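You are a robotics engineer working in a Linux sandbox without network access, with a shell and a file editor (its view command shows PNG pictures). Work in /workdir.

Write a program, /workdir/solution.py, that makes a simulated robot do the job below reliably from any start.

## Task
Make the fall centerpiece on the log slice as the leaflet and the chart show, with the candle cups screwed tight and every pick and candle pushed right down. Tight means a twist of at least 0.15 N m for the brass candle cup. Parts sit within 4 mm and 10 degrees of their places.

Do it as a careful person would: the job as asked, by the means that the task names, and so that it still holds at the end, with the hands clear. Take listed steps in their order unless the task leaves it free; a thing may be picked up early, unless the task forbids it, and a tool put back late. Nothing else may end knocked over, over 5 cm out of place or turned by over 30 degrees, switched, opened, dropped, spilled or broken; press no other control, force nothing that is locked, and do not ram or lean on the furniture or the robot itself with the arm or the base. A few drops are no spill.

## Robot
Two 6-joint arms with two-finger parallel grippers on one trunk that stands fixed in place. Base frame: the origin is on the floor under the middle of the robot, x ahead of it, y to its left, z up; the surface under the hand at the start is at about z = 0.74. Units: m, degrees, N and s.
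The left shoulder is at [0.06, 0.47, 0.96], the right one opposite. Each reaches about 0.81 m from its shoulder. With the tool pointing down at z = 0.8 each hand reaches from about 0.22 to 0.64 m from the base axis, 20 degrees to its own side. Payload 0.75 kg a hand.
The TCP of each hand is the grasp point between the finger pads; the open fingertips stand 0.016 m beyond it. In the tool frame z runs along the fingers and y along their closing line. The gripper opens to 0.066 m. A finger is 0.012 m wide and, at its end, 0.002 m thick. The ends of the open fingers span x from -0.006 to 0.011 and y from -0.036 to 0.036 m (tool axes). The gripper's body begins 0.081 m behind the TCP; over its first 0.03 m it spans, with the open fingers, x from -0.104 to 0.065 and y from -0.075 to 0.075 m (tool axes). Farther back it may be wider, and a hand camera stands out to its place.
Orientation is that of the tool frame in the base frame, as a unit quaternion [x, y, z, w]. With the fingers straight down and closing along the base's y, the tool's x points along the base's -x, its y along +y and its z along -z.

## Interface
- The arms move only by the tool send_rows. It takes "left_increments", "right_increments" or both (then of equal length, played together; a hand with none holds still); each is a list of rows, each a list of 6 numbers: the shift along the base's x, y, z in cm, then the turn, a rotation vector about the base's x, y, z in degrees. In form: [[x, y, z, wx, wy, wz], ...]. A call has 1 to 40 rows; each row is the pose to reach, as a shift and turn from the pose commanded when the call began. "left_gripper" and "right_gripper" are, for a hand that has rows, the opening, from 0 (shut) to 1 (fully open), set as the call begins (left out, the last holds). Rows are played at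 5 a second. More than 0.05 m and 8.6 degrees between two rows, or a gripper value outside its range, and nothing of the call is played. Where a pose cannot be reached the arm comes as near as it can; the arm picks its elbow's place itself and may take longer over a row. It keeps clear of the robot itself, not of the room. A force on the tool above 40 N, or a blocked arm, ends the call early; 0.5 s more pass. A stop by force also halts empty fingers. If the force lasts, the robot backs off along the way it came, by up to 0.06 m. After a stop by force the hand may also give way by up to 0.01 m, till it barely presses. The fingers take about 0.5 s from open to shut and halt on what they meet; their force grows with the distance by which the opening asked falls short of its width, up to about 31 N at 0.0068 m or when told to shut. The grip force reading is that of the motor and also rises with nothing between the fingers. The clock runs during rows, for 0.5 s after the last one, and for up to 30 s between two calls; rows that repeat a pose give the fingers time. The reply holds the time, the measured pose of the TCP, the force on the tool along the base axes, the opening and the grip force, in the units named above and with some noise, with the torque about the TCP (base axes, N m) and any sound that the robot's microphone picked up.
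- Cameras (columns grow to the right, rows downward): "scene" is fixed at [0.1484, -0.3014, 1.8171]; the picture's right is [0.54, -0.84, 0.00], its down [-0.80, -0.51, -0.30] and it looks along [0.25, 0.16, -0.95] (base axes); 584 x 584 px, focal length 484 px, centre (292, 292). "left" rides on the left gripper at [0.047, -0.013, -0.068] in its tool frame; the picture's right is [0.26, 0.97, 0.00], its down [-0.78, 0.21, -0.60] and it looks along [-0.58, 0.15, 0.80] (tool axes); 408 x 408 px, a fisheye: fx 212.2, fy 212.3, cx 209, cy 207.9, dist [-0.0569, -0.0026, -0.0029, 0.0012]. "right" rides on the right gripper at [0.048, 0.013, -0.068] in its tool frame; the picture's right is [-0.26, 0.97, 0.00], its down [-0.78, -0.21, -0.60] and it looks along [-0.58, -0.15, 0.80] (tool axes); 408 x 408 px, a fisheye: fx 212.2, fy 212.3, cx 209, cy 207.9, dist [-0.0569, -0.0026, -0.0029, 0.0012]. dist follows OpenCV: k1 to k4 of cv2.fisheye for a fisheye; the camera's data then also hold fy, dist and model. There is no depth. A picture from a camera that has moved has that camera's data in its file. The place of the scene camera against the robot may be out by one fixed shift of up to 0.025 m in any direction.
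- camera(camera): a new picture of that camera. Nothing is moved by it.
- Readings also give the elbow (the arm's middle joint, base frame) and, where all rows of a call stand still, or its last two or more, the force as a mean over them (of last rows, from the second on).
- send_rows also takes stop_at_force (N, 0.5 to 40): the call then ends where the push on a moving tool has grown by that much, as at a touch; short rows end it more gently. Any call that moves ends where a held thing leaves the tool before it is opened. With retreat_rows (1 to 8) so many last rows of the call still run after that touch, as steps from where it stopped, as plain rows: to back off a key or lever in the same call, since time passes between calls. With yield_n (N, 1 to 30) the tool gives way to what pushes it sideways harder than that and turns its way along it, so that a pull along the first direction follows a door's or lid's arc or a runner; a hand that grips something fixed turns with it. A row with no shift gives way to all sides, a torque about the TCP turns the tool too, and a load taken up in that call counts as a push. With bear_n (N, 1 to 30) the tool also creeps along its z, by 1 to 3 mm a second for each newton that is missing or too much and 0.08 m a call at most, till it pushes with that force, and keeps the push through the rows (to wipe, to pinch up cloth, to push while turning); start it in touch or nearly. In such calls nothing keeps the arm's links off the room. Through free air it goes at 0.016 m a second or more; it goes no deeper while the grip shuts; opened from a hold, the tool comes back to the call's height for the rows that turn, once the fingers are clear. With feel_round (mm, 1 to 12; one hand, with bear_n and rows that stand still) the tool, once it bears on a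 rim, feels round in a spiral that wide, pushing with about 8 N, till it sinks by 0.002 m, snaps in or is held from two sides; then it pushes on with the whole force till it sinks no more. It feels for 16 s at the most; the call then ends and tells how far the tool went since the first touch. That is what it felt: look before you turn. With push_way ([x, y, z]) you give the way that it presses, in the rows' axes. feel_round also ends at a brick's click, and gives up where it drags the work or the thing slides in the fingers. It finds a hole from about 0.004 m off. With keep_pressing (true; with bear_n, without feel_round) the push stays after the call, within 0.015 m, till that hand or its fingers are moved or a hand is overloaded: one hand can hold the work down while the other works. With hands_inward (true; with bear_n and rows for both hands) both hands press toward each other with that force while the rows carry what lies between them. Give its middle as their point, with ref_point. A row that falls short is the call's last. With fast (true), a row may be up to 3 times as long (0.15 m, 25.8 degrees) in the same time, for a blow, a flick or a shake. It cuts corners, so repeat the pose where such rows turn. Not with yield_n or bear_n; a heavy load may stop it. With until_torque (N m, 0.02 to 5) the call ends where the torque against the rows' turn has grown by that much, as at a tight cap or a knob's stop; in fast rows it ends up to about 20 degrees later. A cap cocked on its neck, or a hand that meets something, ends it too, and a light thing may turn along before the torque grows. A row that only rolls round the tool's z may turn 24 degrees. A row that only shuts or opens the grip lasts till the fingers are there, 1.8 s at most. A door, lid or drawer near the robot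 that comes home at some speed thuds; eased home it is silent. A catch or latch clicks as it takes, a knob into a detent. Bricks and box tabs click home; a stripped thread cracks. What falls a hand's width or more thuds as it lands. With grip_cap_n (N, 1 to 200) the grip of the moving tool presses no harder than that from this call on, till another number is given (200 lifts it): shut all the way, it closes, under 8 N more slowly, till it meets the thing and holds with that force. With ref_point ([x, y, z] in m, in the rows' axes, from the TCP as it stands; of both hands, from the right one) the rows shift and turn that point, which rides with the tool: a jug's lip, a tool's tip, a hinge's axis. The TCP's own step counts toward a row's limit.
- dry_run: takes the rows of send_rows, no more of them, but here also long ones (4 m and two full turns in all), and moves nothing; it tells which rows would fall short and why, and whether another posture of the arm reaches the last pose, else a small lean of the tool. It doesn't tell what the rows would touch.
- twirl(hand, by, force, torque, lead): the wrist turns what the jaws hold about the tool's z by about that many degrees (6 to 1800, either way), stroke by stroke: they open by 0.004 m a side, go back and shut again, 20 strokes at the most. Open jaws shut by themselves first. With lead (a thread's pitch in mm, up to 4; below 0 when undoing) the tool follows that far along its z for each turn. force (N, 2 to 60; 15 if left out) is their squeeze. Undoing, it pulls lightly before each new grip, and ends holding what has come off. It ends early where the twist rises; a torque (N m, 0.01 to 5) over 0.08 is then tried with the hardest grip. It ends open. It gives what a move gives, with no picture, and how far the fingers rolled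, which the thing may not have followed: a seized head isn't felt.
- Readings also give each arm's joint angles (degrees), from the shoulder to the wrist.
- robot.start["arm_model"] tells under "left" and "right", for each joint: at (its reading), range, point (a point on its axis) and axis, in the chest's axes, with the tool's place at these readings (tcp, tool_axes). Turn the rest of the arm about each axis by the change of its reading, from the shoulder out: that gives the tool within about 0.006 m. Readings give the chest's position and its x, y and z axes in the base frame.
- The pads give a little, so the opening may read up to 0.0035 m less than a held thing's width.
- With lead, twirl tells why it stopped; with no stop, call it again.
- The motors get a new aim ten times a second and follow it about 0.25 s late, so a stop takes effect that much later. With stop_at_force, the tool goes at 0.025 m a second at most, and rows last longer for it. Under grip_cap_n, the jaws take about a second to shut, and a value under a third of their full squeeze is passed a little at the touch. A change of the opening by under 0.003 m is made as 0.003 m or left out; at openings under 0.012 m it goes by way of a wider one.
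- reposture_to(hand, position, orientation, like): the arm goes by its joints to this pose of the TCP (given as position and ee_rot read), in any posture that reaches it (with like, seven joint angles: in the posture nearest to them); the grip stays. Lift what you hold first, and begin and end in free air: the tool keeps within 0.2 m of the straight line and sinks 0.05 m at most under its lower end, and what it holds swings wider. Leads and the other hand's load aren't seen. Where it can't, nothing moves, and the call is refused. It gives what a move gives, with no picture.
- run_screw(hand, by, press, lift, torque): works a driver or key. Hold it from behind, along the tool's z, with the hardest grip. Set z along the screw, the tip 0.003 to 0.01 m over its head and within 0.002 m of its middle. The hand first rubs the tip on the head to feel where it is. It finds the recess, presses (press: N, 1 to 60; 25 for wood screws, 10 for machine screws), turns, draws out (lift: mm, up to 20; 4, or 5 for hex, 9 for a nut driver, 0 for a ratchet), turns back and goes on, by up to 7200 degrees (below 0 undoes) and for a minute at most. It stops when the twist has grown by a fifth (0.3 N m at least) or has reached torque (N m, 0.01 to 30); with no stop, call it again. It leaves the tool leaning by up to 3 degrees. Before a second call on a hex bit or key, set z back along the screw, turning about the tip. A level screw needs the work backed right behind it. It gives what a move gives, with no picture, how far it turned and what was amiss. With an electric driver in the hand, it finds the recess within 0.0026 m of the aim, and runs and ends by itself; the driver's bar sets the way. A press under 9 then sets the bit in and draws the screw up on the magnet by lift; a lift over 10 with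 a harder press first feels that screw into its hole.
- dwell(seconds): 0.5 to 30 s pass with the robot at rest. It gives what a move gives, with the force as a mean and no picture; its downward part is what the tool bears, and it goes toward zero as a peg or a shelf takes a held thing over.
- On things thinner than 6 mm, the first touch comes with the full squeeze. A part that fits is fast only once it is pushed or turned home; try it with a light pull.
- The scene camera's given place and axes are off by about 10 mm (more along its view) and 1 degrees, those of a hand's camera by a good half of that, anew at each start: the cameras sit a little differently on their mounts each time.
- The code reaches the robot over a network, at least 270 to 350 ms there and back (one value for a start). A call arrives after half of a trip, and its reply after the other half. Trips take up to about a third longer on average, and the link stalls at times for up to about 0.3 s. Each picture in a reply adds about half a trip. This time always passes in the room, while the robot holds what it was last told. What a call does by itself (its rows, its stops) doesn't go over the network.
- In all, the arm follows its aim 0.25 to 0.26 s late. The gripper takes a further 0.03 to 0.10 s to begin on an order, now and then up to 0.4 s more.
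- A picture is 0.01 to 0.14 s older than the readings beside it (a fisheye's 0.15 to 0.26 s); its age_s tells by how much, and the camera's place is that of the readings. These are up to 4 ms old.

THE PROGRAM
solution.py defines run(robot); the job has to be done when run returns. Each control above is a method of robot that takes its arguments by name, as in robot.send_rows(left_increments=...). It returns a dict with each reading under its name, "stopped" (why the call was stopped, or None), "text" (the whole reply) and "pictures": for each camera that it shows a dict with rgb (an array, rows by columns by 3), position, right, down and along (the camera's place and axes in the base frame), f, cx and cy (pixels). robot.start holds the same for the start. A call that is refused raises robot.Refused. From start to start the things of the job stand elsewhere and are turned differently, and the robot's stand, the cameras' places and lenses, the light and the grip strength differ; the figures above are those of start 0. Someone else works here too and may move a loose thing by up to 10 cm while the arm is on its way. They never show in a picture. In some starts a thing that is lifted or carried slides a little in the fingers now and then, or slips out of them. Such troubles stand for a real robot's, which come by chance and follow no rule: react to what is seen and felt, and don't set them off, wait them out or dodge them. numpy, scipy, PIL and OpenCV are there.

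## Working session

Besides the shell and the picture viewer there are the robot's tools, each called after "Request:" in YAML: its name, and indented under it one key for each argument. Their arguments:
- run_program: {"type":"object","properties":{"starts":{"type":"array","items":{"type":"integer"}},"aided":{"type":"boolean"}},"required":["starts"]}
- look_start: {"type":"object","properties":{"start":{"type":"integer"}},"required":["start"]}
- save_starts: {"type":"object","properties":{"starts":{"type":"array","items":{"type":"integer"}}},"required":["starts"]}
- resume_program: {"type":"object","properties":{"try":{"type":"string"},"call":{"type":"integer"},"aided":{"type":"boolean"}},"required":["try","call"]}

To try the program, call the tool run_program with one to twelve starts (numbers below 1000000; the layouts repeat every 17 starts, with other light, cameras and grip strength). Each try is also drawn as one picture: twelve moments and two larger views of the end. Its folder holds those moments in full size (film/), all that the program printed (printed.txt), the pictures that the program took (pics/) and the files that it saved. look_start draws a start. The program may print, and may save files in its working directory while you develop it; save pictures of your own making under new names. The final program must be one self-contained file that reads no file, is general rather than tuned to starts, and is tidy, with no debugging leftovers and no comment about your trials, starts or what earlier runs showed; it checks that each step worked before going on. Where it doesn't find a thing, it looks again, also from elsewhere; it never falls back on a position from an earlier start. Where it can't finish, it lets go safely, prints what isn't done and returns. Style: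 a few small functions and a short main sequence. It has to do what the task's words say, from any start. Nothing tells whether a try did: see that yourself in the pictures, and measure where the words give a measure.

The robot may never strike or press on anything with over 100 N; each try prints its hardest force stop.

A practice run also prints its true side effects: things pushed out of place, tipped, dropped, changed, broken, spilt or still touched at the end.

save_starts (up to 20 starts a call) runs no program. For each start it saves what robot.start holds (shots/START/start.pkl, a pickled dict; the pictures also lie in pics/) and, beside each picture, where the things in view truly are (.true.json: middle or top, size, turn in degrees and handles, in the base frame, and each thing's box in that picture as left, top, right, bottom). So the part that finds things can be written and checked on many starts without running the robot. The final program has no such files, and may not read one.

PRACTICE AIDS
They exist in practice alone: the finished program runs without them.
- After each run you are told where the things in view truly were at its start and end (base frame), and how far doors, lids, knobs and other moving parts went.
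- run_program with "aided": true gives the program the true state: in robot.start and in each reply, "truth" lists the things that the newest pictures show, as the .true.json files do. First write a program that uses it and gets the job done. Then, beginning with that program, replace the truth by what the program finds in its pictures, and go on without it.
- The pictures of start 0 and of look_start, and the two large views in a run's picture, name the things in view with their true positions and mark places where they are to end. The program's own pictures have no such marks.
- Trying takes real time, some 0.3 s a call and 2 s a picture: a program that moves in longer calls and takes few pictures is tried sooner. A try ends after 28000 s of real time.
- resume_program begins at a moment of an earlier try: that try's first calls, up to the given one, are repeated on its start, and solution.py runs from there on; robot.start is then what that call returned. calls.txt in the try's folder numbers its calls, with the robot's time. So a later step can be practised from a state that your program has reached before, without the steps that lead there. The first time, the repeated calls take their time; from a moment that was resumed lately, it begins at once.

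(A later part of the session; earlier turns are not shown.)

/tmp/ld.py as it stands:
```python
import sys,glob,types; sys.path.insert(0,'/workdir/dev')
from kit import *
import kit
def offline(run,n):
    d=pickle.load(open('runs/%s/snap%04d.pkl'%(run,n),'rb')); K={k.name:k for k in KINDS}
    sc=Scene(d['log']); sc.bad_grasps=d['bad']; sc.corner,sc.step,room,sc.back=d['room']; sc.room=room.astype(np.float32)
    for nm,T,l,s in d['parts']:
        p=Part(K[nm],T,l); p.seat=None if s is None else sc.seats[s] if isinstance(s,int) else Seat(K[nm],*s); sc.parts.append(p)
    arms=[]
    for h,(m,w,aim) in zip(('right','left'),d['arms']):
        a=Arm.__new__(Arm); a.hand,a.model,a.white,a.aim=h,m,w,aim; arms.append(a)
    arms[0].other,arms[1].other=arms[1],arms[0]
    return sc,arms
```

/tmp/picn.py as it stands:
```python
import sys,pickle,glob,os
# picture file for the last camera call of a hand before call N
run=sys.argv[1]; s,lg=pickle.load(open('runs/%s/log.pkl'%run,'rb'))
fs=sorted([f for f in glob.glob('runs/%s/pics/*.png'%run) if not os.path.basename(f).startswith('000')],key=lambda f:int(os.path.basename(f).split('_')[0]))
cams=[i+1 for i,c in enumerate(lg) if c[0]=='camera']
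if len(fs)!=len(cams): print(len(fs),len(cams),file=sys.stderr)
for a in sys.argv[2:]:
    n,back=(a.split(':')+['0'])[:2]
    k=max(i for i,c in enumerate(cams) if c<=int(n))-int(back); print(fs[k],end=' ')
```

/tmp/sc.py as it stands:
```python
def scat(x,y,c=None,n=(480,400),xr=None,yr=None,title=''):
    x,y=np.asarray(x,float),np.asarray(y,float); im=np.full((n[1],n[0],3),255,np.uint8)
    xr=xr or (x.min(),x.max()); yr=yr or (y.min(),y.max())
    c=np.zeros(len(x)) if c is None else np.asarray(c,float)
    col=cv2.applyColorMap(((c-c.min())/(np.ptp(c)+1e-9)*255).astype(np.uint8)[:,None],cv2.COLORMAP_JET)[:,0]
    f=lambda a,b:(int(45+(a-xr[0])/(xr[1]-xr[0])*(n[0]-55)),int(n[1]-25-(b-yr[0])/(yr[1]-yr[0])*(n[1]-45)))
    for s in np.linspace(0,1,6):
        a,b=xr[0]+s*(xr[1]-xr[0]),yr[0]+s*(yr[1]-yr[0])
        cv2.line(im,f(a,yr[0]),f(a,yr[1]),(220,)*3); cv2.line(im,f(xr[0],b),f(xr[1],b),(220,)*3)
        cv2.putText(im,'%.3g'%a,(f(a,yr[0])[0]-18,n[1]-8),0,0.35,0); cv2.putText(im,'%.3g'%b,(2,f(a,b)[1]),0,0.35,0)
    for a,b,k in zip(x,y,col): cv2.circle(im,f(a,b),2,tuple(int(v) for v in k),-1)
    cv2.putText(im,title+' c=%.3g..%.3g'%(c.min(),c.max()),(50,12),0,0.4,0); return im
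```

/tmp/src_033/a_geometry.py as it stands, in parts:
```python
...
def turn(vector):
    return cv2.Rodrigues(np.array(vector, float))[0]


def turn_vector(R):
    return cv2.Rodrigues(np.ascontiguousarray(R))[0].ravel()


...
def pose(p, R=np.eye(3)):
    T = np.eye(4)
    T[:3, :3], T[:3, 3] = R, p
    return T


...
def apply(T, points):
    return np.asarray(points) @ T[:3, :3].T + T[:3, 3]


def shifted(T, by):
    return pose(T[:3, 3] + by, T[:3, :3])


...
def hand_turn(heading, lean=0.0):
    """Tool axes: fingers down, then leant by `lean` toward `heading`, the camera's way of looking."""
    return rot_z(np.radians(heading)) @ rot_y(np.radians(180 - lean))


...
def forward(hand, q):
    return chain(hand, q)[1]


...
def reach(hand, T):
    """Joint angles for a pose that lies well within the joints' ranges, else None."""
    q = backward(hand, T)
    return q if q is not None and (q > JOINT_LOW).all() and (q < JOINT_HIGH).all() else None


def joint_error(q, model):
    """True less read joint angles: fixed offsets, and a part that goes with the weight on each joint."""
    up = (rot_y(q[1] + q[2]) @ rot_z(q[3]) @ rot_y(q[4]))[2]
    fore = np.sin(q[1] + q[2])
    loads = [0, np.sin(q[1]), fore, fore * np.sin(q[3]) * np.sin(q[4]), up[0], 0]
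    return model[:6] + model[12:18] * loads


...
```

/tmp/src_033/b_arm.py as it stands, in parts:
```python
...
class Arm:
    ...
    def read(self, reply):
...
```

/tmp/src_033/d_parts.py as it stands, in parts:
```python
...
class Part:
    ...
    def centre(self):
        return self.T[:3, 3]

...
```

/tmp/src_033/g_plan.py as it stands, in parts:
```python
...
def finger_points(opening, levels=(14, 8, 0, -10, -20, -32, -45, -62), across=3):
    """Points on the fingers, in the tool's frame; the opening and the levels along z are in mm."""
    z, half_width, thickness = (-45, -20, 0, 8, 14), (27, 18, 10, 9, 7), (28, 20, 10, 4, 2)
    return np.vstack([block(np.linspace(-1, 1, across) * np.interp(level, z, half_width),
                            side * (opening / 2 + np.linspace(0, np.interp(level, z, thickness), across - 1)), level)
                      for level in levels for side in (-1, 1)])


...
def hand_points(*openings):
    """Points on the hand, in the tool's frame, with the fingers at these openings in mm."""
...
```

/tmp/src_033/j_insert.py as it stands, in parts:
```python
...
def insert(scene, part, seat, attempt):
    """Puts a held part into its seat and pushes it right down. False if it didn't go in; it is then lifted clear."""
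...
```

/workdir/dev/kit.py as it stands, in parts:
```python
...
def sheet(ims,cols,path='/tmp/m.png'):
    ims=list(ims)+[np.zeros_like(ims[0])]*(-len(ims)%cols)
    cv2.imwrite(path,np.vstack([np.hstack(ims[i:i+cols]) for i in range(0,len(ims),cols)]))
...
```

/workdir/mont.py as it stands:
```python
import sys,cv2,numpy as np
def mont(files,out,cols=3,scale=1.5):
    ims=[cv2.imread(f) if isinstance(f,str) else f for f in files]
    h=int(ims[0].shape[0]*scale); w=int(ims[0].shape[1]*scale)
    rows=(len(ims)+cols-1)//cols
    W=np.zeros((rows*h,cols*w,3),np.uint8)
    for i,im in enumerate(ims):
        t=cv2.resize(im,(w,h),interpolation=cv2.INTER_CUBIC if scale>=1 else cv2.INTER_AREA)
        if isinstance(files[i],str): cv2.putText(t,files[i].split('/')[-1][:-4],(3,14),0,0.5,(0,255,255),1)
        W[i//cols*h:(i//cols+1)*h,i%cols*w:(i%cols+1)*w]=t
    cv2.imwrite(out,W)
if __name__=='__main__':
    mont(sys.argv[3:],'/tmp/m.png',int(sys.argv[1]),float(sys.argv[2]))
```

View /tmp/m.png

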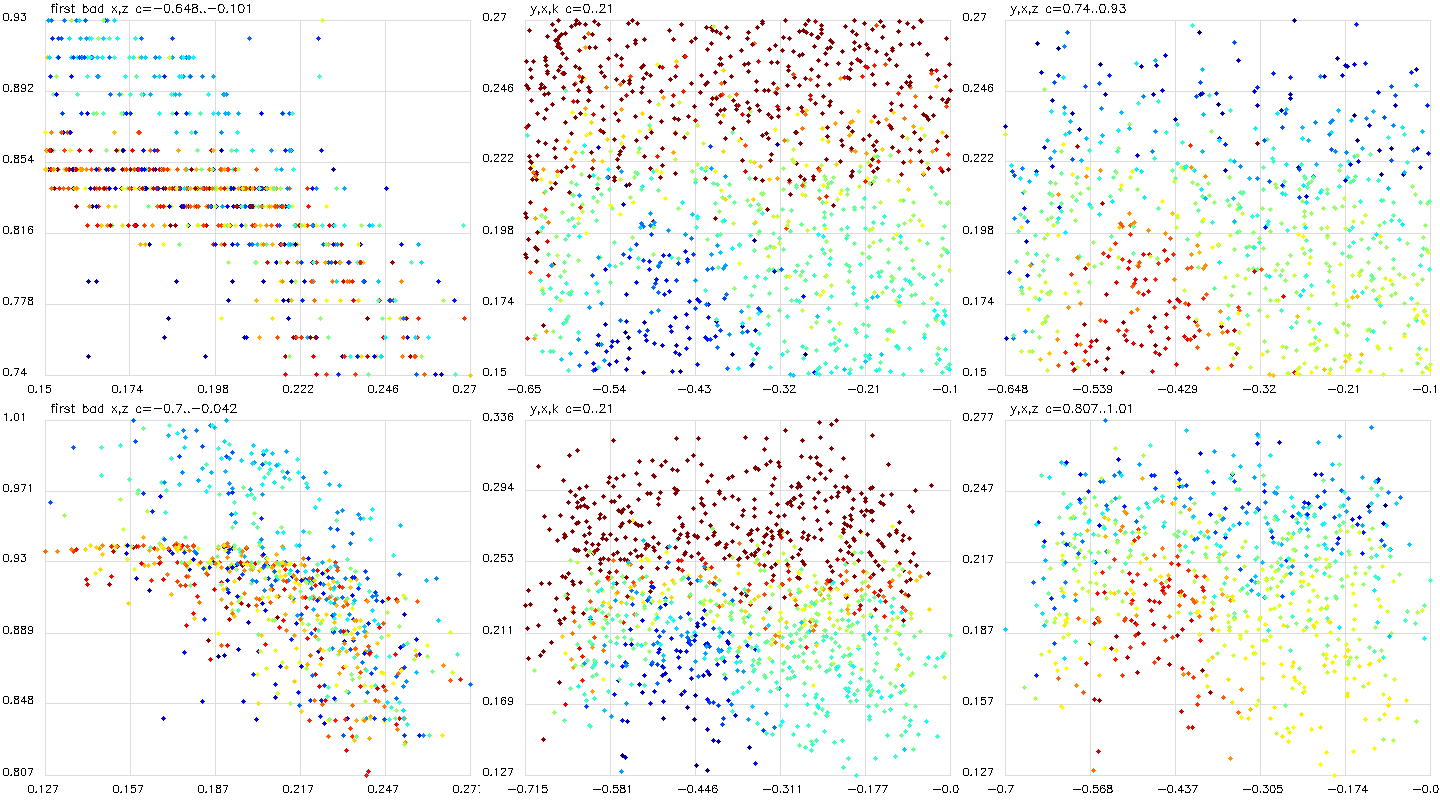

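```bash
cd /workdir; cat > /tmp/g2.py <<'E'
exec(open('/workdir/dev/kit.py').read()); exec(open('/tmp/sc.py').read())
rows=pickle.load(open('/tmp/dry.pkl','rb'))
B=[(forward('right',qs[k])) for T,qs,k,b in rows if 0<k<21]
B=[shifted(T,0.005*UP) for T in B]
sel=[T for T in B if -0.3<T[1,3]]
def box(P,x0,z0):
    a,b=P[...,0]-x0,P[...,2]-z0
    return np.hypot(np.maximum(a,0),np.maximum(b,0))+np.minimum(np.maximum(a,b),0)
H=hand_points(66); fing=finger_points(66)
for name,pts in (('hand',H),('fing',fing),('fing+rail',H[:len(fing)+60])):
    P=np.array([apply(T,pts) for T in sel])
    r=least_squares(lambda x:box(P,x[0],x[1]).min(1)-x[2],[0.17,0.8,0.02],loss='soft_l1',f_scale=0.003)
    print(name,r.x,np.percentile(r.fun,[5,25,50,75,95])*1000)
# spheres
Ts=np.array(sel)
for n in (1,2,3):
  best=None
  for seed in range(6):
    rng=np.random.default_rng(seed)
    def f(x):
        s=x[2:].reshape(-1,4); P=np.einsum('nij,kj->nki',Ts[:,:3,:3],s[:,:3])+Ts[:,None,:3,3]
        return (box(P,x[0],x[1])-s[:,3]).min(1)
    x0=np.r_[0.17,0.8,np.c_[rng.normal(0,0.02,(n,2)),np.linspace(0,-0.1,n),np.full(n,0.04)].ravel()]
    r=least_squares(f,x0,loss='soft_l1',f_scale=0.003)
    if best is None or r.cost<best.cost: best=r
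  print(n,best.x[:2],best.x[2:].reshape(-1,4).round(3).tolist(),np.percentile(best.fun,[5,25,50,75,95])*1000)
E
python3 /tmp/g2.py; for r in runs/033_* runs/032_* runs/024_* runs/023_*; do [ -f $r/notes.txt ] && echo $r $(grep "^survey" $r/notes.txt | head -1 | tr ' ' '\n' | grep -E "\((1[0-9][0-9]|2[0-3][0-9])," | tr '\n' ' '); done
```

```text
hand [ 0.181   0.8414 -0.0064] [-8.1978 -2.5726  0.1838  2.2908  5.085 ]
fing [0.1662 0.8203 0.0152] [-5.1383 -2.5542 -0.203   2.8375 13.8331]
fing+rail [ 0.3585  1.0154 -0.1804] [-4.7224 -2.4359  0.0019  2.6912 13.1197]
1 [0.1564 0.8192] [[-0.0, 0.0, -0.045, 0.08]] [-22.4373  -7.3575   0.4437   5.9699  12.9264]
2 [0.1506 0.8031] [[0.002, 0.029, -0.019, 0.065], [0.003, -0.034, -0.007, 0.055]] [-9.5015 -4.6395 -0.0741  4.7436 15.4177]
3 [0.1631 0.8162] [[0.004, 0.036, 0.001, 0.032], [0.003, -0.037, 0.006, 0.029], [-0.012, 0.008, -0.113, 0.095]] [-7.4202 -3.2436  0.0986  2.9854  7.3318]
runs/033_start103
runs/033_start104 red:90(220,238,756)t76 can:82(204,-453,763)t0 can:70(191,-360,763)t0
runs/033_start105
runs/033_start106
runs/033_start107 red:94(189,397,754)t76 can:87(194,235,763)t0 can:86(196,-421,763)t0 can:78(227,-310,763)t0
runs/033_start108 can:85(215,202,763)t0 can:79(229,-232,763)t0
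runs/033_start109
runs/033_start110
runs/033_start112
runs/033_start113 can:84(236,-336,763)t0
runs/032_start0 red:91(233,281,757)t78 can:85(227,129,763)t0 can:75(210,-416,763)t0
runs/032_start13
runs/032_start15 pum:93(238,-494,779)t0 can:76(229,-213,763)t0
runs/032_start9
runs/024_start10
runs/024_start13
runs/024_start15
runs/024_start4
runs/024_start8
runs/024_start9
runs/023_start0
runs/023_start1
runs/023_start10
runs/023_start13
runs/023_start15
runs/023_start2
runs/023_start4
runs/023_start7
runs/023_start8
```

```bash
cd /workdir; cat > /tmp/g3.py <<'E'
exec(open('/workdir/dev/kit.py').read()); exec(open('/tmp/sc.py').read())
import re
d=pickle.load(open('runs/034_start104/dry.pkl','rb')); B=[];OK=[]
for T,qs,t in d:
    if 'joint' in t: continue
    if 'short' not in t: OK.append(T); continue
    k=int(re.search(r'\(row (\d+)',t)[1])-14; s=float(re.search(r'short by ([\d.]+) m',t)[1])
    if 0<k<21: B.append(shifted(forward('right',qs[k]),s*UP))
B=np.array(B); OK=np.array(OK)
def box(a,b): return np.hypot(np.maximum(a,0),np.maximum(b,0))+np.minimum(np.maximum(a,b),0)
fing=finger_points(66); H=hand_points(66); n=len(fing)
groups=dict(tip=fing[fing[:,2]>=0],mid=fing[(fing[:,2]<0)&(fing[:,2]>-0.04)],base=fing[fing[:,2]<-0.04],rail=H[n:n+60],cam=H[n+60:n+105],mount=H[n+105:n+145],wrist=H[n+145:])
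pts=np.vstack(list(groups.values())); g=np.concatenate([[i]*len(v) for i,v in enumerate(groups.values())])
def world(Ts): return np.einsum('nij,kj->nki',Ts[:,:3,:3],pts)+Ts[:,None,:3,3]
PB,PO=world(B),world(OK)
def gap(x,P,full=False):
    a=np.maximum(box(P[...,0]-x[0],P[...,2]-x[1]),np.abs(P[...,1])-x[4]); b=box(np.hypot(P[...,0]-0.06,P[...,1]+0.47)-x[2],P[...,2]-x[3])
    G=np.minimum(a,b)-x[5:][g]
    return (G,a<b) if full else G.min(1)
x0=np.r_[0.166,0.82,0.1,0.88,0.6,np.full(7,0.015)]
r=least_squares(lambda x:np.r_[gap(x,PB),np.minimum(gap(x,PO),0),(x[5]-0.015)*10,(x[5:]-0.015)*0.1],x0,loss='soft_l1',f_scale=0.002)
x=r.x; print(x[:5],dict(zip(groups,x[5:].round(4)))); G,w=gap(x,PB,True); i=G.argmin(1); res=G.min(1)*1000; W=w[np.arange(len(i)),i]
for k,nm in enumerate(groups):
    for ww in (1,0):
        m=(g[i]==k)&(W==ww)
        if m.sum(): print(nm,'box' if ww else 'cyl',m.sum(),np.percentile(res[m],[5,25,50,75,95]).round(1))
print('ok viol',np.percentile(gap(x,PO)*1000,[0,1,5]))
C=PB[np.arange(len(i)),i]
sheet([scat(C[:,0],C[:,2],C[:,1],title='x z'),scat(C[:,1],C[:,0],C[:,2],title='y x z'),scat(C[:,1],C[:,0],res.clip(-10,10),title='y x res')],3)
E
python3 /tmp/g3.py
```

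```text
[0.1664 0.8243 0.0883 0.8993 0.5905] {'tip': np.float64(0.0145), 'mid': np.float64(0.0116), 'base': np.float64(0.0121), 'rail': np.float64(0.0118), 'cam': np.float64(0.0038), 'mount': np.float64(0.0062), 'wrist': np.float64(0.015)}
tip box 411 [-3.4 -1.2 -0.2  0.8  2.9]
tip cyl 105 [-8.7 -1.2  0.4  4.5 12.5]
mid box 64 [-1.8 -0.8  0.1  0.7  1.4]
mid cyl 25 [-5.9 -3.7  0.3  1.7 11.2]
base box 36 [-2.9 -0.9  0.6  1.6  3.7]
base cyl 21 [-7.3 -3.9 -0.8  2.6  7.5]
rail box 28 [-6.  -1.4  2.4  3.6  4.9]
rail cyl 14 [-6.8 -4.2 -1.5  1.9  3.2]
cam box 33 [-12.1  -1.    2.9   6.2   7.8]
cam cyl 9 [-6.9 -2.4 -1.   1.9  8.7]
mount box 20 [-5.  -2.4  1.8  7.3  8.4]
mount cyl 28 [-6.1 -3.2 -1.4  7.5 17. ]
ok viol [-9.8924 -5.2063 -1.5342]
```

View /tmp/m.png

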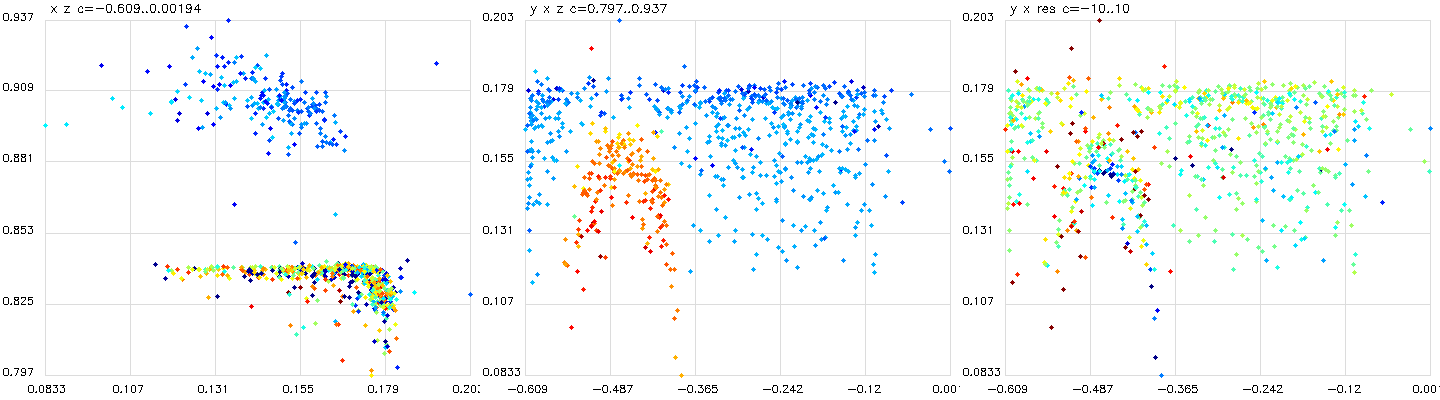

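```bash
cd /workdir; cat > /tmp/g4.py <<'E'
exec(open('/tmp/ld.py').read())
def box(a,b): return np.hypot(np.maximum(a,0),np.maximum(b,0))+np.minimum(np.maximum(a,b),0)
def gap(P,slab=None):
    a=box(P[...,0]-0.1664,P[...,2]-0.8243 if slab is None else np.abs(P[...,2]-0.8243+slab/2)-slab/2); b=box(np.hypot(P[...,0]-0.06,np.abs(P[...,1])-0.47)-0.088,np.abs(P[...,2]-0.86)-0.04)
    return np.minimum(a,b).min()-0.013
for run in ('033_start104','033_start107','033_start108','032_start0'):
    n=int(sorted(glob.glob('runs/%s/views*.pkl'%run))[0][-8:-4]); sc,arms=offline(run,n)
    for p in sc.parts:
        if p.centre[0]<0.225:
            arm=arms[int(p.centre[1]>0)]; out=[]
            for lean in (0,7,14,21,27,32,37,42,50,60):
                best=[-9,-9,0]
                for h in range(0,360,10):
                    for s in (1,-1):
                        T=pose(p.centre,hand_turn(h,s*lean)); q=reach(arm.hand,T)
                        if q is None: continue
                        q=q-joint_error(q,arm.model); Tr=forward(arm.hand,q+sag(arm.hand,q)); P=apply(Tr,hand_points(47 if p.kind is CUP else 64))
                        if gap(P)>best[0]: best[0]=gap(P); off=(Tr-T)[:3,3]
                        best[1]=max(best[1],gap(P,0.025))
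                out.append('%d:%d/%d'%(lean,1000*best[0],1000*best[1]))
            print(run,p.kind.name,(1000*p.centre).round(),'off',(1000*off).round(),' '.join(out))
E
python3 /tmp/g4.py; python3 mont.py 3 1.2 $(python3 /tmp/picn.py 033_start104 170:31 170:30 170:24)
```

```text
033_start104 red rose [221. 238. 757.] off [ 2. -1.  2.] 0:13/13 7:20/20 14:26/26 21:32/32 27:31/36 32:30/39 37:29/41 42:28/43 50:27/45 60:26/44
033_start104 candle cup [ 204. -453.  763.] off [2. 2. 3.] 0:-9000/-9000 7:-10/-10 14:0/0 21:9/9 27:12/17 32:12/20 37:11/22 42:11/24 50:10/26 60:10/26
033_start104 candle cup [ 192. -360.  763.] off [3. 3. 4.] 0:-16/-16 7:-10/-10 14:-4/-4 21:1/2 27:0/6 32:0/8 37:0/10 42:-1/12 50:-1/15 60:-1/18
033_start107 red rose [189. 398. 755.] off [ 6. -3. -1.] 0:-9000/-9000 7:-12/-12 14:-4/-4 21:0/0 27:3/7 32:2/11 37:1/15 42:0/18 50:0/22 60:-1/26
033_start107 candle cup [194. 235. 763.] off [ 7. -6.  2.] 0:-9/-9 7:-3/-3 14:3/3 21:9/9 27:8/13 32:8/16 37:7/18 42:6/20 50:5/23 60:4/25
033_start107 candle cup [ 197. -422.  763.] off [ 7. -0. -6.] 0:-9000/-9000 7:-8/-8 14:1/1 21:8/8 27:14/14 32:13/19 37:12/23 42:11/25 50:9/28 60:7/30
033_start108 candle cup [216. 202. 763.] off [  6. -10.   5.] 0:8/8 7:15/15 14:21/21 21:27/27 27:27/31 32:27/34 37:26/36 42:25/37 50:25/38 60:24/37
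032_start0 candle cup [ 211. -416.  763.] off [ 2. -2.  4.] 0:-9000/-9000 7:0/0 14:8/8 21:17/17 27:18/24 32:17/26 37:17/28 42:17/30 50:16/31 60:16/30
```

View /tmp/m.png

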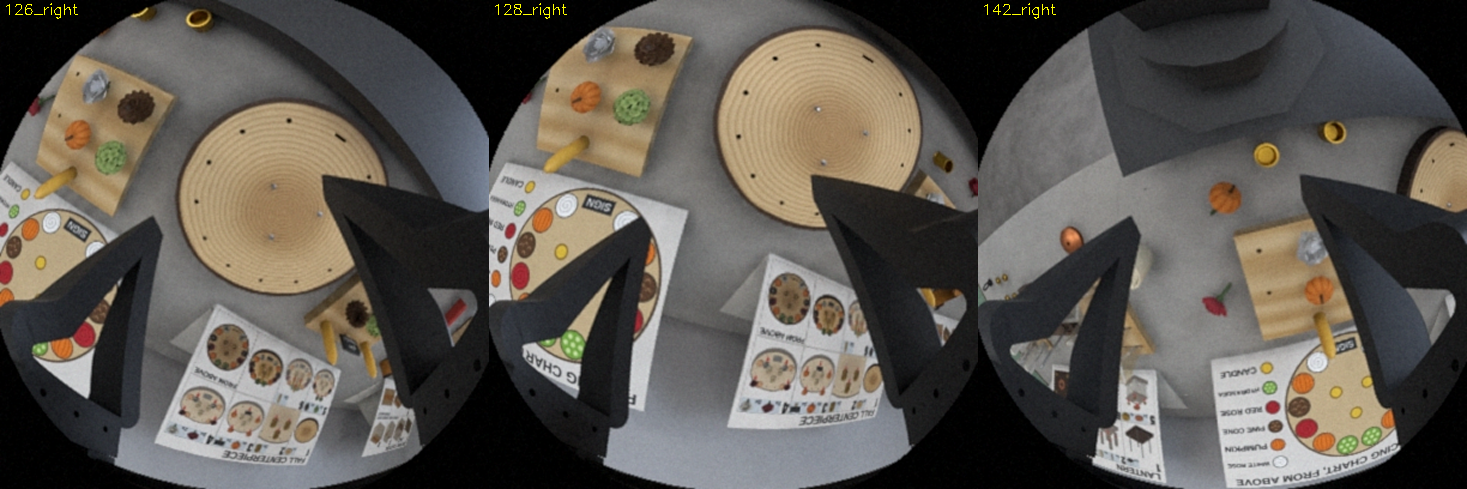

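```bash
cd /workdir; python3 cnotes.py 033_start106 | tail -9 | cut -c1-230; sed -n '415,432p' runs/033_start106/notes.txt | cut -c1-250; grep -n -B4 -A3 "taker missed" runs/033_start106/notes.txt runs/033_start110/notes.txt | cut -c15-260
```

```text
410 candle R c0 t61/0 w19 H99(0,0,0|0) cup97(0.5,1.7) p(0.4,0.1,-12) P-22 OOR ok #1991
426 candle R c0 t82/4 w20 H99(3,0,-6|0) cup99(0.7,-0.1) p(-0.2,-0.3,-13) P-21 t84/3 ok #2058
441 candle L c7 t91/5 w19 H98(-2,1,-12|32) cup89(-0.4,-1.3) . . p(-1.5,-0.1,-13) P-21 t61/5 t66/8 !!457 le did not stay in its place #2253
461 candle R c1 t84/14 !!463 candle is not where it was #2325
467 candle R c10 t63/12 !!469 candle is not where it was #2397
473 candle R c13 t79/14 !!475 candle is not where it was #2469
479 candle R c1 t85/14 !!481 candle is not where it was #2542
485 candle R c7 t65/14 !!487 candle is not where it was #2614
491 candle R c6 t78/14 !!493 candle is not where it was
  lifted p [ 434.1 -103.8  901. ] tilt 0.6 F [ 1.6  0.9 -1. ] Tq [0.07, 0.0, -0.03] w 0.0194 23.7 
  pre [0.8 0.8 0.1] [0.004 0.005 1.   ]
   slack -0.1 mm
  hold: likeness 0.99 centre [ 0.1 -0.5 -0.3] tip [ 1.2  1.5 78.7] axis [0.014 0.025 1.   ]
  cost 0.2 least 0.0
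  cup 0.973992326076382 [0.5424 1.6716 0.    ]
  poke [  0.4   0.1 -11.8] p [ 498.  -138.   871.9] tilt 1.7 F [0.6 0.2 0.3] Tq [-0.04, -0.01, 0.04] w 0.0194 22.6 
  pushed [  0.9   0.6 -21.9] p [ 498.1 -138.1  861.8] tilt 1.4 F [-0.4 -0.6 16.8] Tq [-0.17, 0.03, -0.02] w 0.0194 23.1 
OUT OF REACH right hand out of reach, approached as far as the arm can: row 1 (row 1: the arm can't take that pose from this posture; short by 0.0 m and 3.0 degrees)
  there: likeness 0.90 change [-0.5  0.5 -0.1]
  DONE candle [ 497. -138.  864.] 
SNAP 1991 t=4518 cpu=144
plan candle right  [ 0. inf]
  there: likeness 0.82 change [-1.2 -3.4  1.4]
  at part p [ 614.4 -430.4  820.8] tilt 0.9 F [-3.8  0.2  0.5] Tq [0.02, -0.02, 0.01] w 0.0374 0.1 
  gripped p [ 614. -431.  820.] tilt 0.8 F [-0.2  0.7  2.7] Tq [-0.05, 0.11, 0.02] w 0.0198 23.5 
  lifted p [ 614.7 -428.6  869.8] tilt 1.9 F [ 0.7 -0.6 -1.6] Tq [-0.06, -0.02, 0.0] w 0.0196 23.3 
  pre [ 0.   1.2 -0.1] [-0.004 -0.015  1.   ]
106/notes.txt-234-  taker off [-1.7 -0.5  0.2] p [305.7  26.8 994.1] tilt 61.5 F [-1.5  2.8 -0.2] Tq [0.0, -0.04, 0.03] w 0.018 0.0 
106/notes.txt-235-  taker shut p [304.   25.1 993.9] tilt 61.4 F [-0.7  0.   0.1] Tq [-0.09, 0.13, 0.12] w 0.0031 30.2 
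106/notes.txt-236-   [1034 stopped: stopped in row 1 (left hand): the held thing left the tool; the commanded pose is now the measured one]
106/notes.txt-237-  taker off [-0.2 -1.2  1.6] p [333.    1.5 989.6] tilt 57.5 F [ 1.9  1.8 -0.2] Tq [-0.03, 0.01, 0.02] w 0.0636 0.0 
106/notes.txt:238:  taker missed p [331.5   0.5 988.4] tilt 57.3 F [ 1.3  0.8 -1.4] Tq [0.01, 0.02, 0.07] w 0.0 0.1 
106/notes.txt-239-TROUBLE the red rose could not be passed from hand to hand
106/notes.txt-240-  log 8 [ 1.1579 -0.4452]
106/notes.txt-241-survey pum*:97(545,-215,792)t0 can*:80(434,-173,795)t0 can*:77(496,-137,795)t0 can*:76(434,-101,795)t0 sig*:76(334,-136,795)t0 pum*:97(546,-60,792)t0 pum*:92(391,-239,792)t0 pum*:91(393,-34,792)t0 hyd:97(544,-354,796)t0 hyd:96(5

110/notes.txt-266-  taker off [-3.9 -0.8 -1.1] p [364.3 -25.8 997.8] tilt 57.3 F [-1.4 -3.2  1.3] Tq [-0.06, 0.07, 0.06] w 0.0179 0.4 
110/notes.txt-267-  taker shut p [364.4 -24.2 998.7] tilt 57.6 F [-0.5 -2.   1.2] Tq [-0.09, 0.18, -0.02] w 0.0042 21.1 
110/notes.txt-268-   [1204 stopped: stopped in row 2 (right hand): the held thing left the tool; the commanded pose is now the measured one]
110/notes.txt-269-  taker off [0.3 1.7 2.3] p [331.1   2.9 987.4] tilt 57.8 F [ 1.3 -0.3 -1. ] Tq [-0.04, 0.04, -0.02] w 0.0641 0.0 
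110/notes.txt:270:  taker missed p [330.4   2.2 988.9] tilt 58.0 F [ 0.6 -0.7 -1. ] Tq [-0.02, 0.02, -0.02] w 0.0 8.3 
110/notes.txt-271-TROUBLE the red rose could not be passed from hand to hand
110/notes.txt-272-  log 5 [0.0197 0.1164]
110/notes.txt-273-survey can*:79(484,-96,795)t0 pum*:98(538,-20,792)t0 pum*:97(378,-195,792)t0 red*:92(486,-207,794)t0 pum*:90(385,9,792)t0 pum*:88(532,-176,792)t0 can*:78(425,-59,795)t0 can*:75(422,-130,795)t0 sig*:62(324,-91,795)t0 hyd:97(502,-
```

```bash
cd /workdir; python3 cnotes.py 033_start106 | grep -n "red rose" | cut -c1-200;  python3 cnotes.py 033_start110 | grep "red rose" | cut -c1-200; python3 - <<'E'
import pickle
for run,a,b in (('106',1024,1040),('110',1196,1208)):
    s,lg=pickle.load(open('/workdir/runs/033_start%s/log.pkl'%run,'rb'))
    for i in range(a,b):
        n,k,r=lg[i-1]
        print(i,{a.replace('_increments','').replace('_gripper','G'):(len(b) if isinstance(b,list) else round(b,2) if isinstance(b,float) else b) for a,b in k.items()},'L',r['left_gripper_width'],r['left_grip_force'],'R',r['right_gripper_width'],r['right_grip_force'],(r['stopped'] or '')[:40],extra if 0 else [l for l in r['text'].split('\n') if 'thud' in l or 'sound' in l])
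E
python3 mont.py 4 0.9 $(python3 /tmp/picn.py 033_start106 2253:34 2253:33 2253:32 2325:32 2397:32 2469:32 2253:27 2253:26)
```

```text
12:223 red rose R c23 w31 H95(8,-3,-5|60) k90/0 REGRIP STOP1034 MISSED !!238  be passed from hand to hand #1134
13:242 red rose R c14 t90/3 w37 H94(0,-1,2|60) k89/0 REGRIP H91(10,3,0|15) p(-0.2,0.4,-13) P-21 t92/3 ok #1226
14:265 red rose L c16 w34 H93(0,-1,0|67) k60/2 REGRIP H94(1,0,2|24) p(-0.0,-0.3,-12) P-19 t91/4 ok #1324
232 red rose R c16 w43 H94(-1,1,0|52) k24/0 REGRIP H94(2,-1,0|5) p(-0.3,-0.7,-12) P-19 ok #1167
255 red rose L c26 w31 H89(-5,3,-6|69) k78/1 REGRIP STOP1204 MISSED !!270  be passed from hand to hand #1308
274 red rose L c15 w31 H76(2,0,0|70) k119/1 REGRIP H85(-2,1,-1|11) p(0.3,0.5,-12) P-17 t94/3 ok #1405Traceback (most recent call last):
  File "<stdin>", line 6, in <module>
KeyError: 'left_gripper_width'
```

View /tmp/m.png

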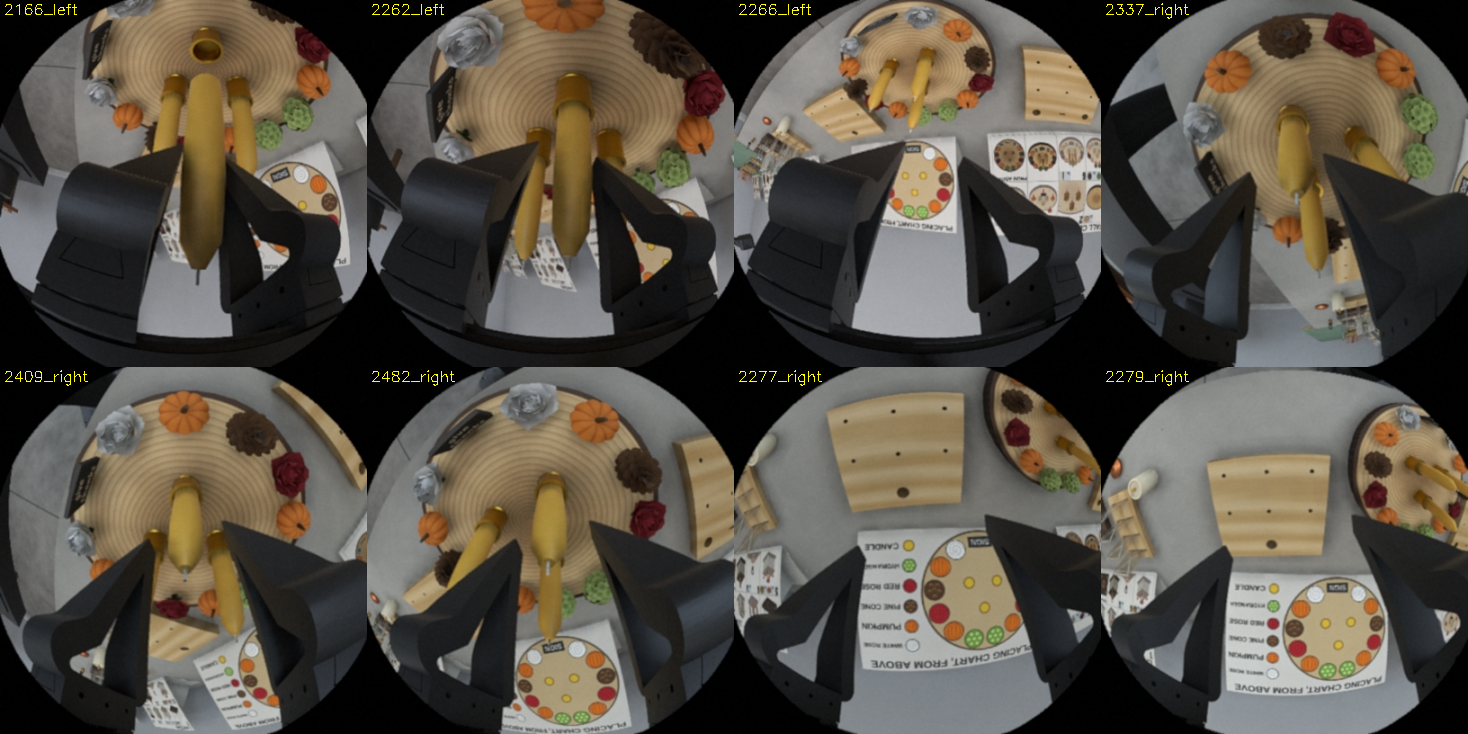

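```bash
cd /workdir; cat > /tmp/cl.py <<'E'
import pickle,sys
s,lg=pickle.load(open('/workdir/runs/%s/log.pkl'%sys.argv[1],'rb'))
for i in range(int(sys.argv[2]),int(sys.argv[3])):
    n,k,r=lg[i-1]
    if n!='send_rows': print(i,n); continue
    print(i,' '.join('%s=%s'%(a.replace('_increments','').replace('_gripper','G'),len(b) if isinstance(b,list) else round(b,2)) for a,b in k.items()),'| L',r['left_gripper_width'],r['left_grip_force'],'R',r['right_gripper_width'],r['right_grip_force'],(r['stopped'] or '')[:60],[l for l in r['text'].split('\n') if 'thud' in l or 'sound' in l] or '')
E
python3 /tmp/cl.py 033_start106 1024 1039;  python3 /tmp/cl.py 033_start110 1198 1208; sed -n 223,233p runs/033_start106/notes.txt | cut -c1-170; sed -n 255,265p runs/033_start110/notes.txt | cut -c1-170; cat /tmp/pv.py; n1=$(head -233 runs/033_start106/notes.txt | grep -c "  hold:"); n2=$(head -265 runs/033_start110/notes.txt | grep -c "  hold:"); python3 /tmp/pv.py runs/033_start106/patch$(printf %02d $n1).pkl runs/033_start110/patch$(printf %02d $n2).pkl
```

```text
1024 camera
1025 right=19 | L 0.0658 0.0 R 0.0205 12.2  
1026 camera
1027 left=6 | L 0.0658 0.0 R 0.0205 13.2  
1028 right=8 | L 0.0658 0.0 R 0.0205 12.6  
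1029 left=17 grip_cap_n=200 leftG=0.27 | L 0.018 0.0 R 0.0205 12.4  
1030 left=10 | L 0.018 0.0 R 0.0205 12.2  
1031 left=12 | L 0.018 0.0 R 0.0205 12.0  
1032 left=3 | L 0.018 0.0 R 0.0205 12.3  
1033 left=3 grip_cap_n=30 leftG=0.0 | L 0.0031 30.2 R 0.0299 15.6  
1034 right=3 grip_cap_n=200 rightG=0.73 | L 0.0 23.0 R 0.0475 0.0 stopped in row 1 (left hand): the held thing left the tool;  ['heard: thud']
1035 right=15 | L 0.0 22.9 R 0.0475 0.1  
1036 right=6 | L 0.0 22.5 R 0.0475 0.1  
1037 left=19 | L 0.0 23.2 R 0.0475 0.0  
1038 right=33 grip_cap_n=200 rightG=0.97 | L 0.0 22.5 R 0.0636 0.1  
1198 left=7 | L 0.0202 11.9 R 0.0655 0.0  
1199 right=23 grip_cap_n=200 rightG=0.27 | L 0.0202 12.1 R 0.0179 0.0  
1200 right=10 | L 0.0202 11.5 R 0.0179 0.0  
1201 right=11 | L 0.0204 11.7 R 0.0179 0.1  
1202 right=3 | L 0.0204 12.0 R 0.0179 0.4  
1203 right=3 grip_cap_n=30 rightG=0.0 | L 0.0336 12.8 R 0.0042 21.1  
1204 left=3 grip_cap_n=200 leftG=0.78 | L 0.0512 0.1 R 0.0 16.1 stopped in row 2 (right hand): the held thing left the tool; ['heard: thud']
1205 left=15 | L 0.0512 0.0 R 0.0 15.6  
1206 left=6 | L 0.0512 0.1 R 0.0 16.4  
1207 right=24 | L 0.0512 0.1 R 0.0 15.7  
SNAP 996 t=2323 cpu=62
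plan red rose right  [23.6  inf 35.6 37.7 41. ]
  there: likeness 0.93 change [-1.  -1.3  0.6]
  at part p [ 574.4 -555.1  755.3] tilt 0.3 F [-4.   0.2  1.5] Tq [0.05, -0.05, 0.01] w 0.0561 0.0 
  gripped p [ 575.1 -555.5  755.5] tilt 0.2 F [-1.   0.1  4.9] Tq [0.03, 0.01, 0.0] w 0.0306 12.2 
  lifted p [ 574.2 -555.4  792.1] tilt 0.8 F [ 0.5  0.4 -1.4] Tq [-0.01, -0.06, -0.04] w 0.0205 13.0 
  pre [0.1 1.8 0.4] [-0.693  0.692  0.2  ]
   slack -0.4 mm
  hold: likeness 0.95 centre [ 7.7 -3.  -5.1] tip [-24.3  14.5  15.7] axis [-0.763  0.418  0.493]
  cost 90.4 least 0.0
  regrip 0.3878451799189179 2.6716406864579767e-12
SNAP 1167 t=2708 cpu=71
plan red rose left  [ inf 26.8 40.2 40.2 46.8]
  there: likeness 0.93 change [ 1.  -1.   0.6]
  at part p [419.  360.9 757.4] tilt 7.2 F [ 0.9 -1.1  0.8] Tq [0.03, 0.04, 0.02] w 0.056 0.1 
  gripped p [418.5 360.5 756.9] tilt 7.2 F [-1.2 -1.5  9.6] Tq [0.11, -0.05, 0.02] w 0.0314 9.9 
  lifted p [417.5 361.  797.2] tilt 7.2 F [ 0.2 -0.7 -1.6] Tq [-0.04, 0.0, 0.0] w 0.0202 12.1 
  pre [ 0.1 -0.9  3.5] [ 0.708 -0.688  0.156]
   slack 0.3 mm
  hold: likeness 0.89 centre [-4.7  2.8 -5.5] tip [ 30.  -15.5   9.5] axis [ 0.827 -0.436  0.356]
  cost 78.2 least 1.4
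  regrip 0.006723483359107974 0.08121427510832505
import sys; sys.path.insert(0,'/workdir/dev')
from kit import *
ims=[]
for f in sys.argv[1:]:
    ps,k,h=load_patches(f)
    try: h2=fit_hold(ps,k,h)
    except Trouble as e: print(e); h2=h
    ims+=[patch_image(p,[apply(h2,k.foot),apply(h2,k.head),apply(h2,solid((1000*k.tip[2],2.5)))],220) for p in ps]
sheet(ims,5)
   slack -0.4 mm
  hold: likeness 0.95 centre [ 7.7 -3.  -5.1] tip [-24.3  14.5  15.7] axis [-0.763  0.418  0.493]
   slack 0.3 mm
  hold: likeness 0.89 centre [-4.7  2.8 -5.5] tip [ 30.  -15.5   9.5] axis [ 0.827 -0.436  0.356]
```

View /tmp/m.png

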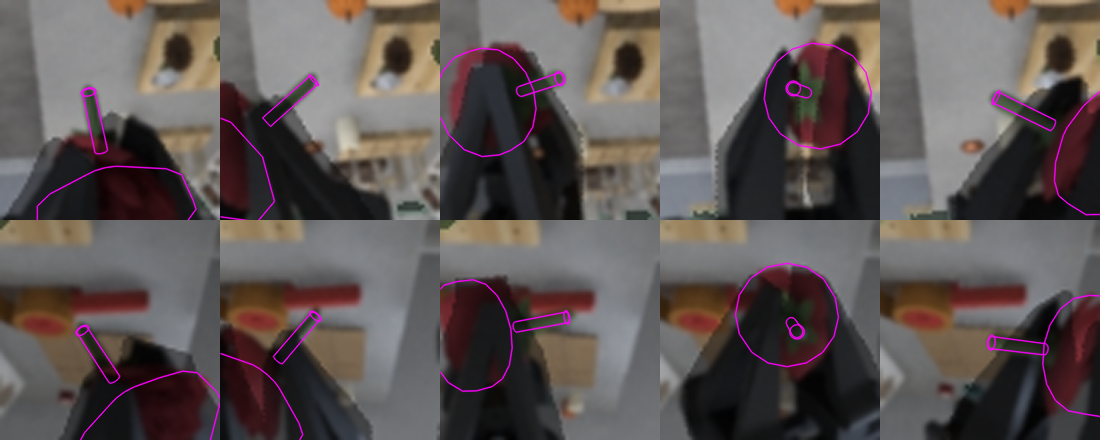

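```bash
cd /workdir; cat /tmp/aims.py; python3 /tmp/cl.py 033_start113 1776 1786; python3 /tmp/aims.py 033_start113 left 1776 1786 | cut -c1-200
```

```text
import sys; sys.path.insert(0,'/workdir/dev')
from kit import *
run,hand,a,b=sys.argv[1],sys.argv[2],int(sys.argv[3]),int(sys.argv[4])
start,lg=pickle.load(open('runs/%s/log.pkl'%run,'rb'))
arm=Arm.__new__(Arm); arm.hand=hand; arm.read(start); aim=forward(hand,arm.at_rest)
for i,(name,k,r) in enumerate(lg[:b],1):
    if name!='send_rows': continue
    arm.read(r); rows=k.get(hand+'_increments')
    if not rows: continue
    w=np.array(rows[-1]); aim=pose(aim[:3,3]+w[:3]/100,turn(np.radians(w[3:]))@aim[:3,:3]); qa=backward(hand,aim)
    if i>=a: print(i,'n%2d'%len(rows),'q',np.degrees(arm.q).round(2),'slack/play',((qa-arm.at_rest)/JOINT_PLAY).round(1),'p',(1e3*forward(hand,arm.q)[:3,3]).round(1),'w%.0f'%(1e3*arm.width),'Tz',r[hand+'_ft_torque'][2],'STOP'*bool(r['stopped']))
    if r['stopped'] or 'out of reach' in r['text']: aim=forward(hand,arm.at_rest)
1776 right=28 | L 0.0232 11.4 R 0.0656 0.0  
1777 left=40 | L 0.0232 12.5 R 0.0656 0.0  
1778 left=2 | L 0.0232 11.3 R 0.0656 0.1  
1779 left=9 | L 0.0232 12.0 R 0.0656 0.1  
1780 camera
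1781 left=8 stop_at_force=14 | L 0.0232 11.8 R 0.0656 0.0  
1782 left=5 | L 0.0232 11.8 R 0.0656 0.1  
1783 left=31 | L 0.0232 11.4 R 0.0656 0.0  
1784 left=11 | L 0.0232 11.8 R 0.0656 0.0  
1785 left=3 | L 0.0232 12.1 R 0.0656 0.0  
1777 n40 q [-51.52  54.2   29.61   0.69  70.62  -3.57] slack/play [ -0.6  -9.2  27.9   7.2 -63.4  -9.9] p [474.1 -47.3 939.3] w23 Tz 0.01 
1778 n 2 q [-51.62  54.78  28.84   1.72  70.86  -1.84] slack/play [ -0.3  -9.3  28.1   2.  -63.3  -9.4] p [476.5 -46.7 937.5] w23 Tz 0.02 
1779 n 9 q [-51.56  67.73  15.93   1.41  69.99  -2.08] slack/play [   2.1  -17.3   56.3    1.3 -113.   -13.8] p [490.7 -65.3 872.7] w23 Tz -0.02 
1781 n 8 q [-51.42  67.6   16.91   1.19  69.43  -1.92] slack/play [   4.1  -14.9   52.6   -1.3 -120.7   -9.1] p [491.1 -64.2 868.5] w23 Tz -0.03 
1782 n 5 q [-51.57  55.63  30.1    1.25  68.75  -2.05] slack/play [ 0.5 -2.1  1.  -0.7  1.2  0.5] p [477.4 -49.6 922.3] w23 Tz -0.02 
1783 n31 q [-40.33   4.88 113.54 -17.12  79.57 146.3 ] slack/play [-0.2 -0.9  1.1  0.6 -1.8  3.4] p [244.5 237.5 928.7] w23 Tz 0.06 
1784 n11 q [-40.42  19.55 120.83 -19.73  59.15 153.86] slack/play [-1.8  1.3 -0.5  6.1 -1.8  0.7] p [242.3 238.7 809.8] w23 Tz 0.04 
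1785 n 3 q [-40.42  19.87 120.85 -19.72  58.71 153.95] slack/play [-1.6  1.  -0.6  5.  -3.   0.5] p [242.8 238.6 807.6] w23 Tz 0.0 
1786 n 3 q [-40.43  20.02 120.81 -19.71  58.77 153.94] slack/play [-1.5  0.9 -0.5  3.5 -8.6  0.8] p [242.5 238.8 807. ] w23 Tz -0.01 
```

```bash
cd /workdir; python3 /tmp/aims.py 033_start113 left 1 1780 > /tmp/a.txt; python3 - <<'E'
import re,numpy as np
L=open('/tmp/a.txt').read().split('\n'); out=[]
for l in L:
    if 'slack' not in l: continue
    s=np.array([float(x) for x in re.findall(r'-?\d+\.?\d*',l.split('slack/play')[1].split('] p')[0])])*[0.25,0.52,0.32,0.07,0.1,0.18]
    out.append((int(l.split()[0]),np.abs(s[:5]).max(),l))
print(' '.join('%d:%.1f'%o[:2] for o in out[::6])); print([o[0] for o in out if 'STOP' in o[2]])
E
```

```text
1:0.7 61:1.0 73:0.3 85:0.8 96:0.6 140:1.0 152:0.5 180:0.3 422:0.7 428:0.7 437:0.9 448:0.9 455:0.4 461:0.5 467:0.8 473:1.1 567:0.8 573:0.8 581:1.1 593:0.5 600:0.8 606:0.5 612:0.3 618:2.1 624:0.6 630:1.7 636:1.8 642:1.1 648:0.9 670:0.9 714:0.7 758:0.8 770:0.8 781:0.5 788:0.7 794:1.0 808:0.5 820:0.4 832:0.4 843:2.6 850:0.4 856:1.4 862:1.2 868:1.1 918:0.8 930:1.1 942:1.1 994:1.3 1006:0.8 1018:1.8 1070:2.6 1082:1.3 1094:1.2 1146:2.9 1158:1.8 1210:2.1 1222:3.7 1234:2.4 1269:2.8 1280:2.6 1330:2.8 1337:3.1 1343:4.0 1357:2.3 1364:2.5 1370:2.6 1376:2.7 1383:2.2 1416:4.2 1432:3.8 1475:2.8 1481:3.7 1492:6.1 1507:4.2 1517:4.0 1529:4.3 1538:5.4 1544:5.3 1550:5.2 1556:5.2 1562:5.1 1568:5.2 1574:5.5 1607:2.3 1641:2.9 1647:4.4 1661:4.5 1668:3.7 1674:4.0 1680:3.9 1686:4.1 1718:2.0 1754:3.8 1760:2.9 1770:2.0
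[]
```

```bash
cd /workdir; cat > /tmp/dr.py <<'E'
import sys; sys.path.insert(0,'/workdir/dev')
from kit import *
run,hand=sys.argv[1],sys.argv[2]
start,lg=pickle.load(open('runs/%s/log.pkl'%run,'rb'))
arm=Arm.__new__(Arm); arm.hand=hand; arm.read(start); aim=forward(hand,arm.at_rest); out=[]
for i,(name,k,r) in enumerate(lg,1):
    if name!='send_rows': continue
    arm.read(r); rows=k.get(hand+'_increments')
    if rows:
        w=np.array(rows[-1]); aim=pose(aim[:3,3]+w[:3]/100,turn(np.radians(w[3:]))@aim[:3,:3])
    if rows and (r['stopped'] or 'out of reach' in r['text']): aim=forward(hand,arm.at_rest); print('stop',i)
    T=forward(hand,arm.at_rest)
    if rows and len(rows)>2 and np.allclose(rows[-1],rows[-3]) and T[2,3]>0.93: out.append((i,len(rows),*(1000*(aim-T)[:3,3]),*np.degrees(turn_vector(aim[:3,:3]@T[:3,:3].T))))
out=np.array(out); exec(open('/tmp/sc.py').read())
sheet([scat(out[:,0],out[:,2+j],out[:,1],n=(500,300),title='xyzXYZ'[j]) for j in range(6)],3)
E
python3 /tmp/dr.py 033_start113 left
```

```text
stop 1781
stop 2597
stop 2670
stop 2743
```

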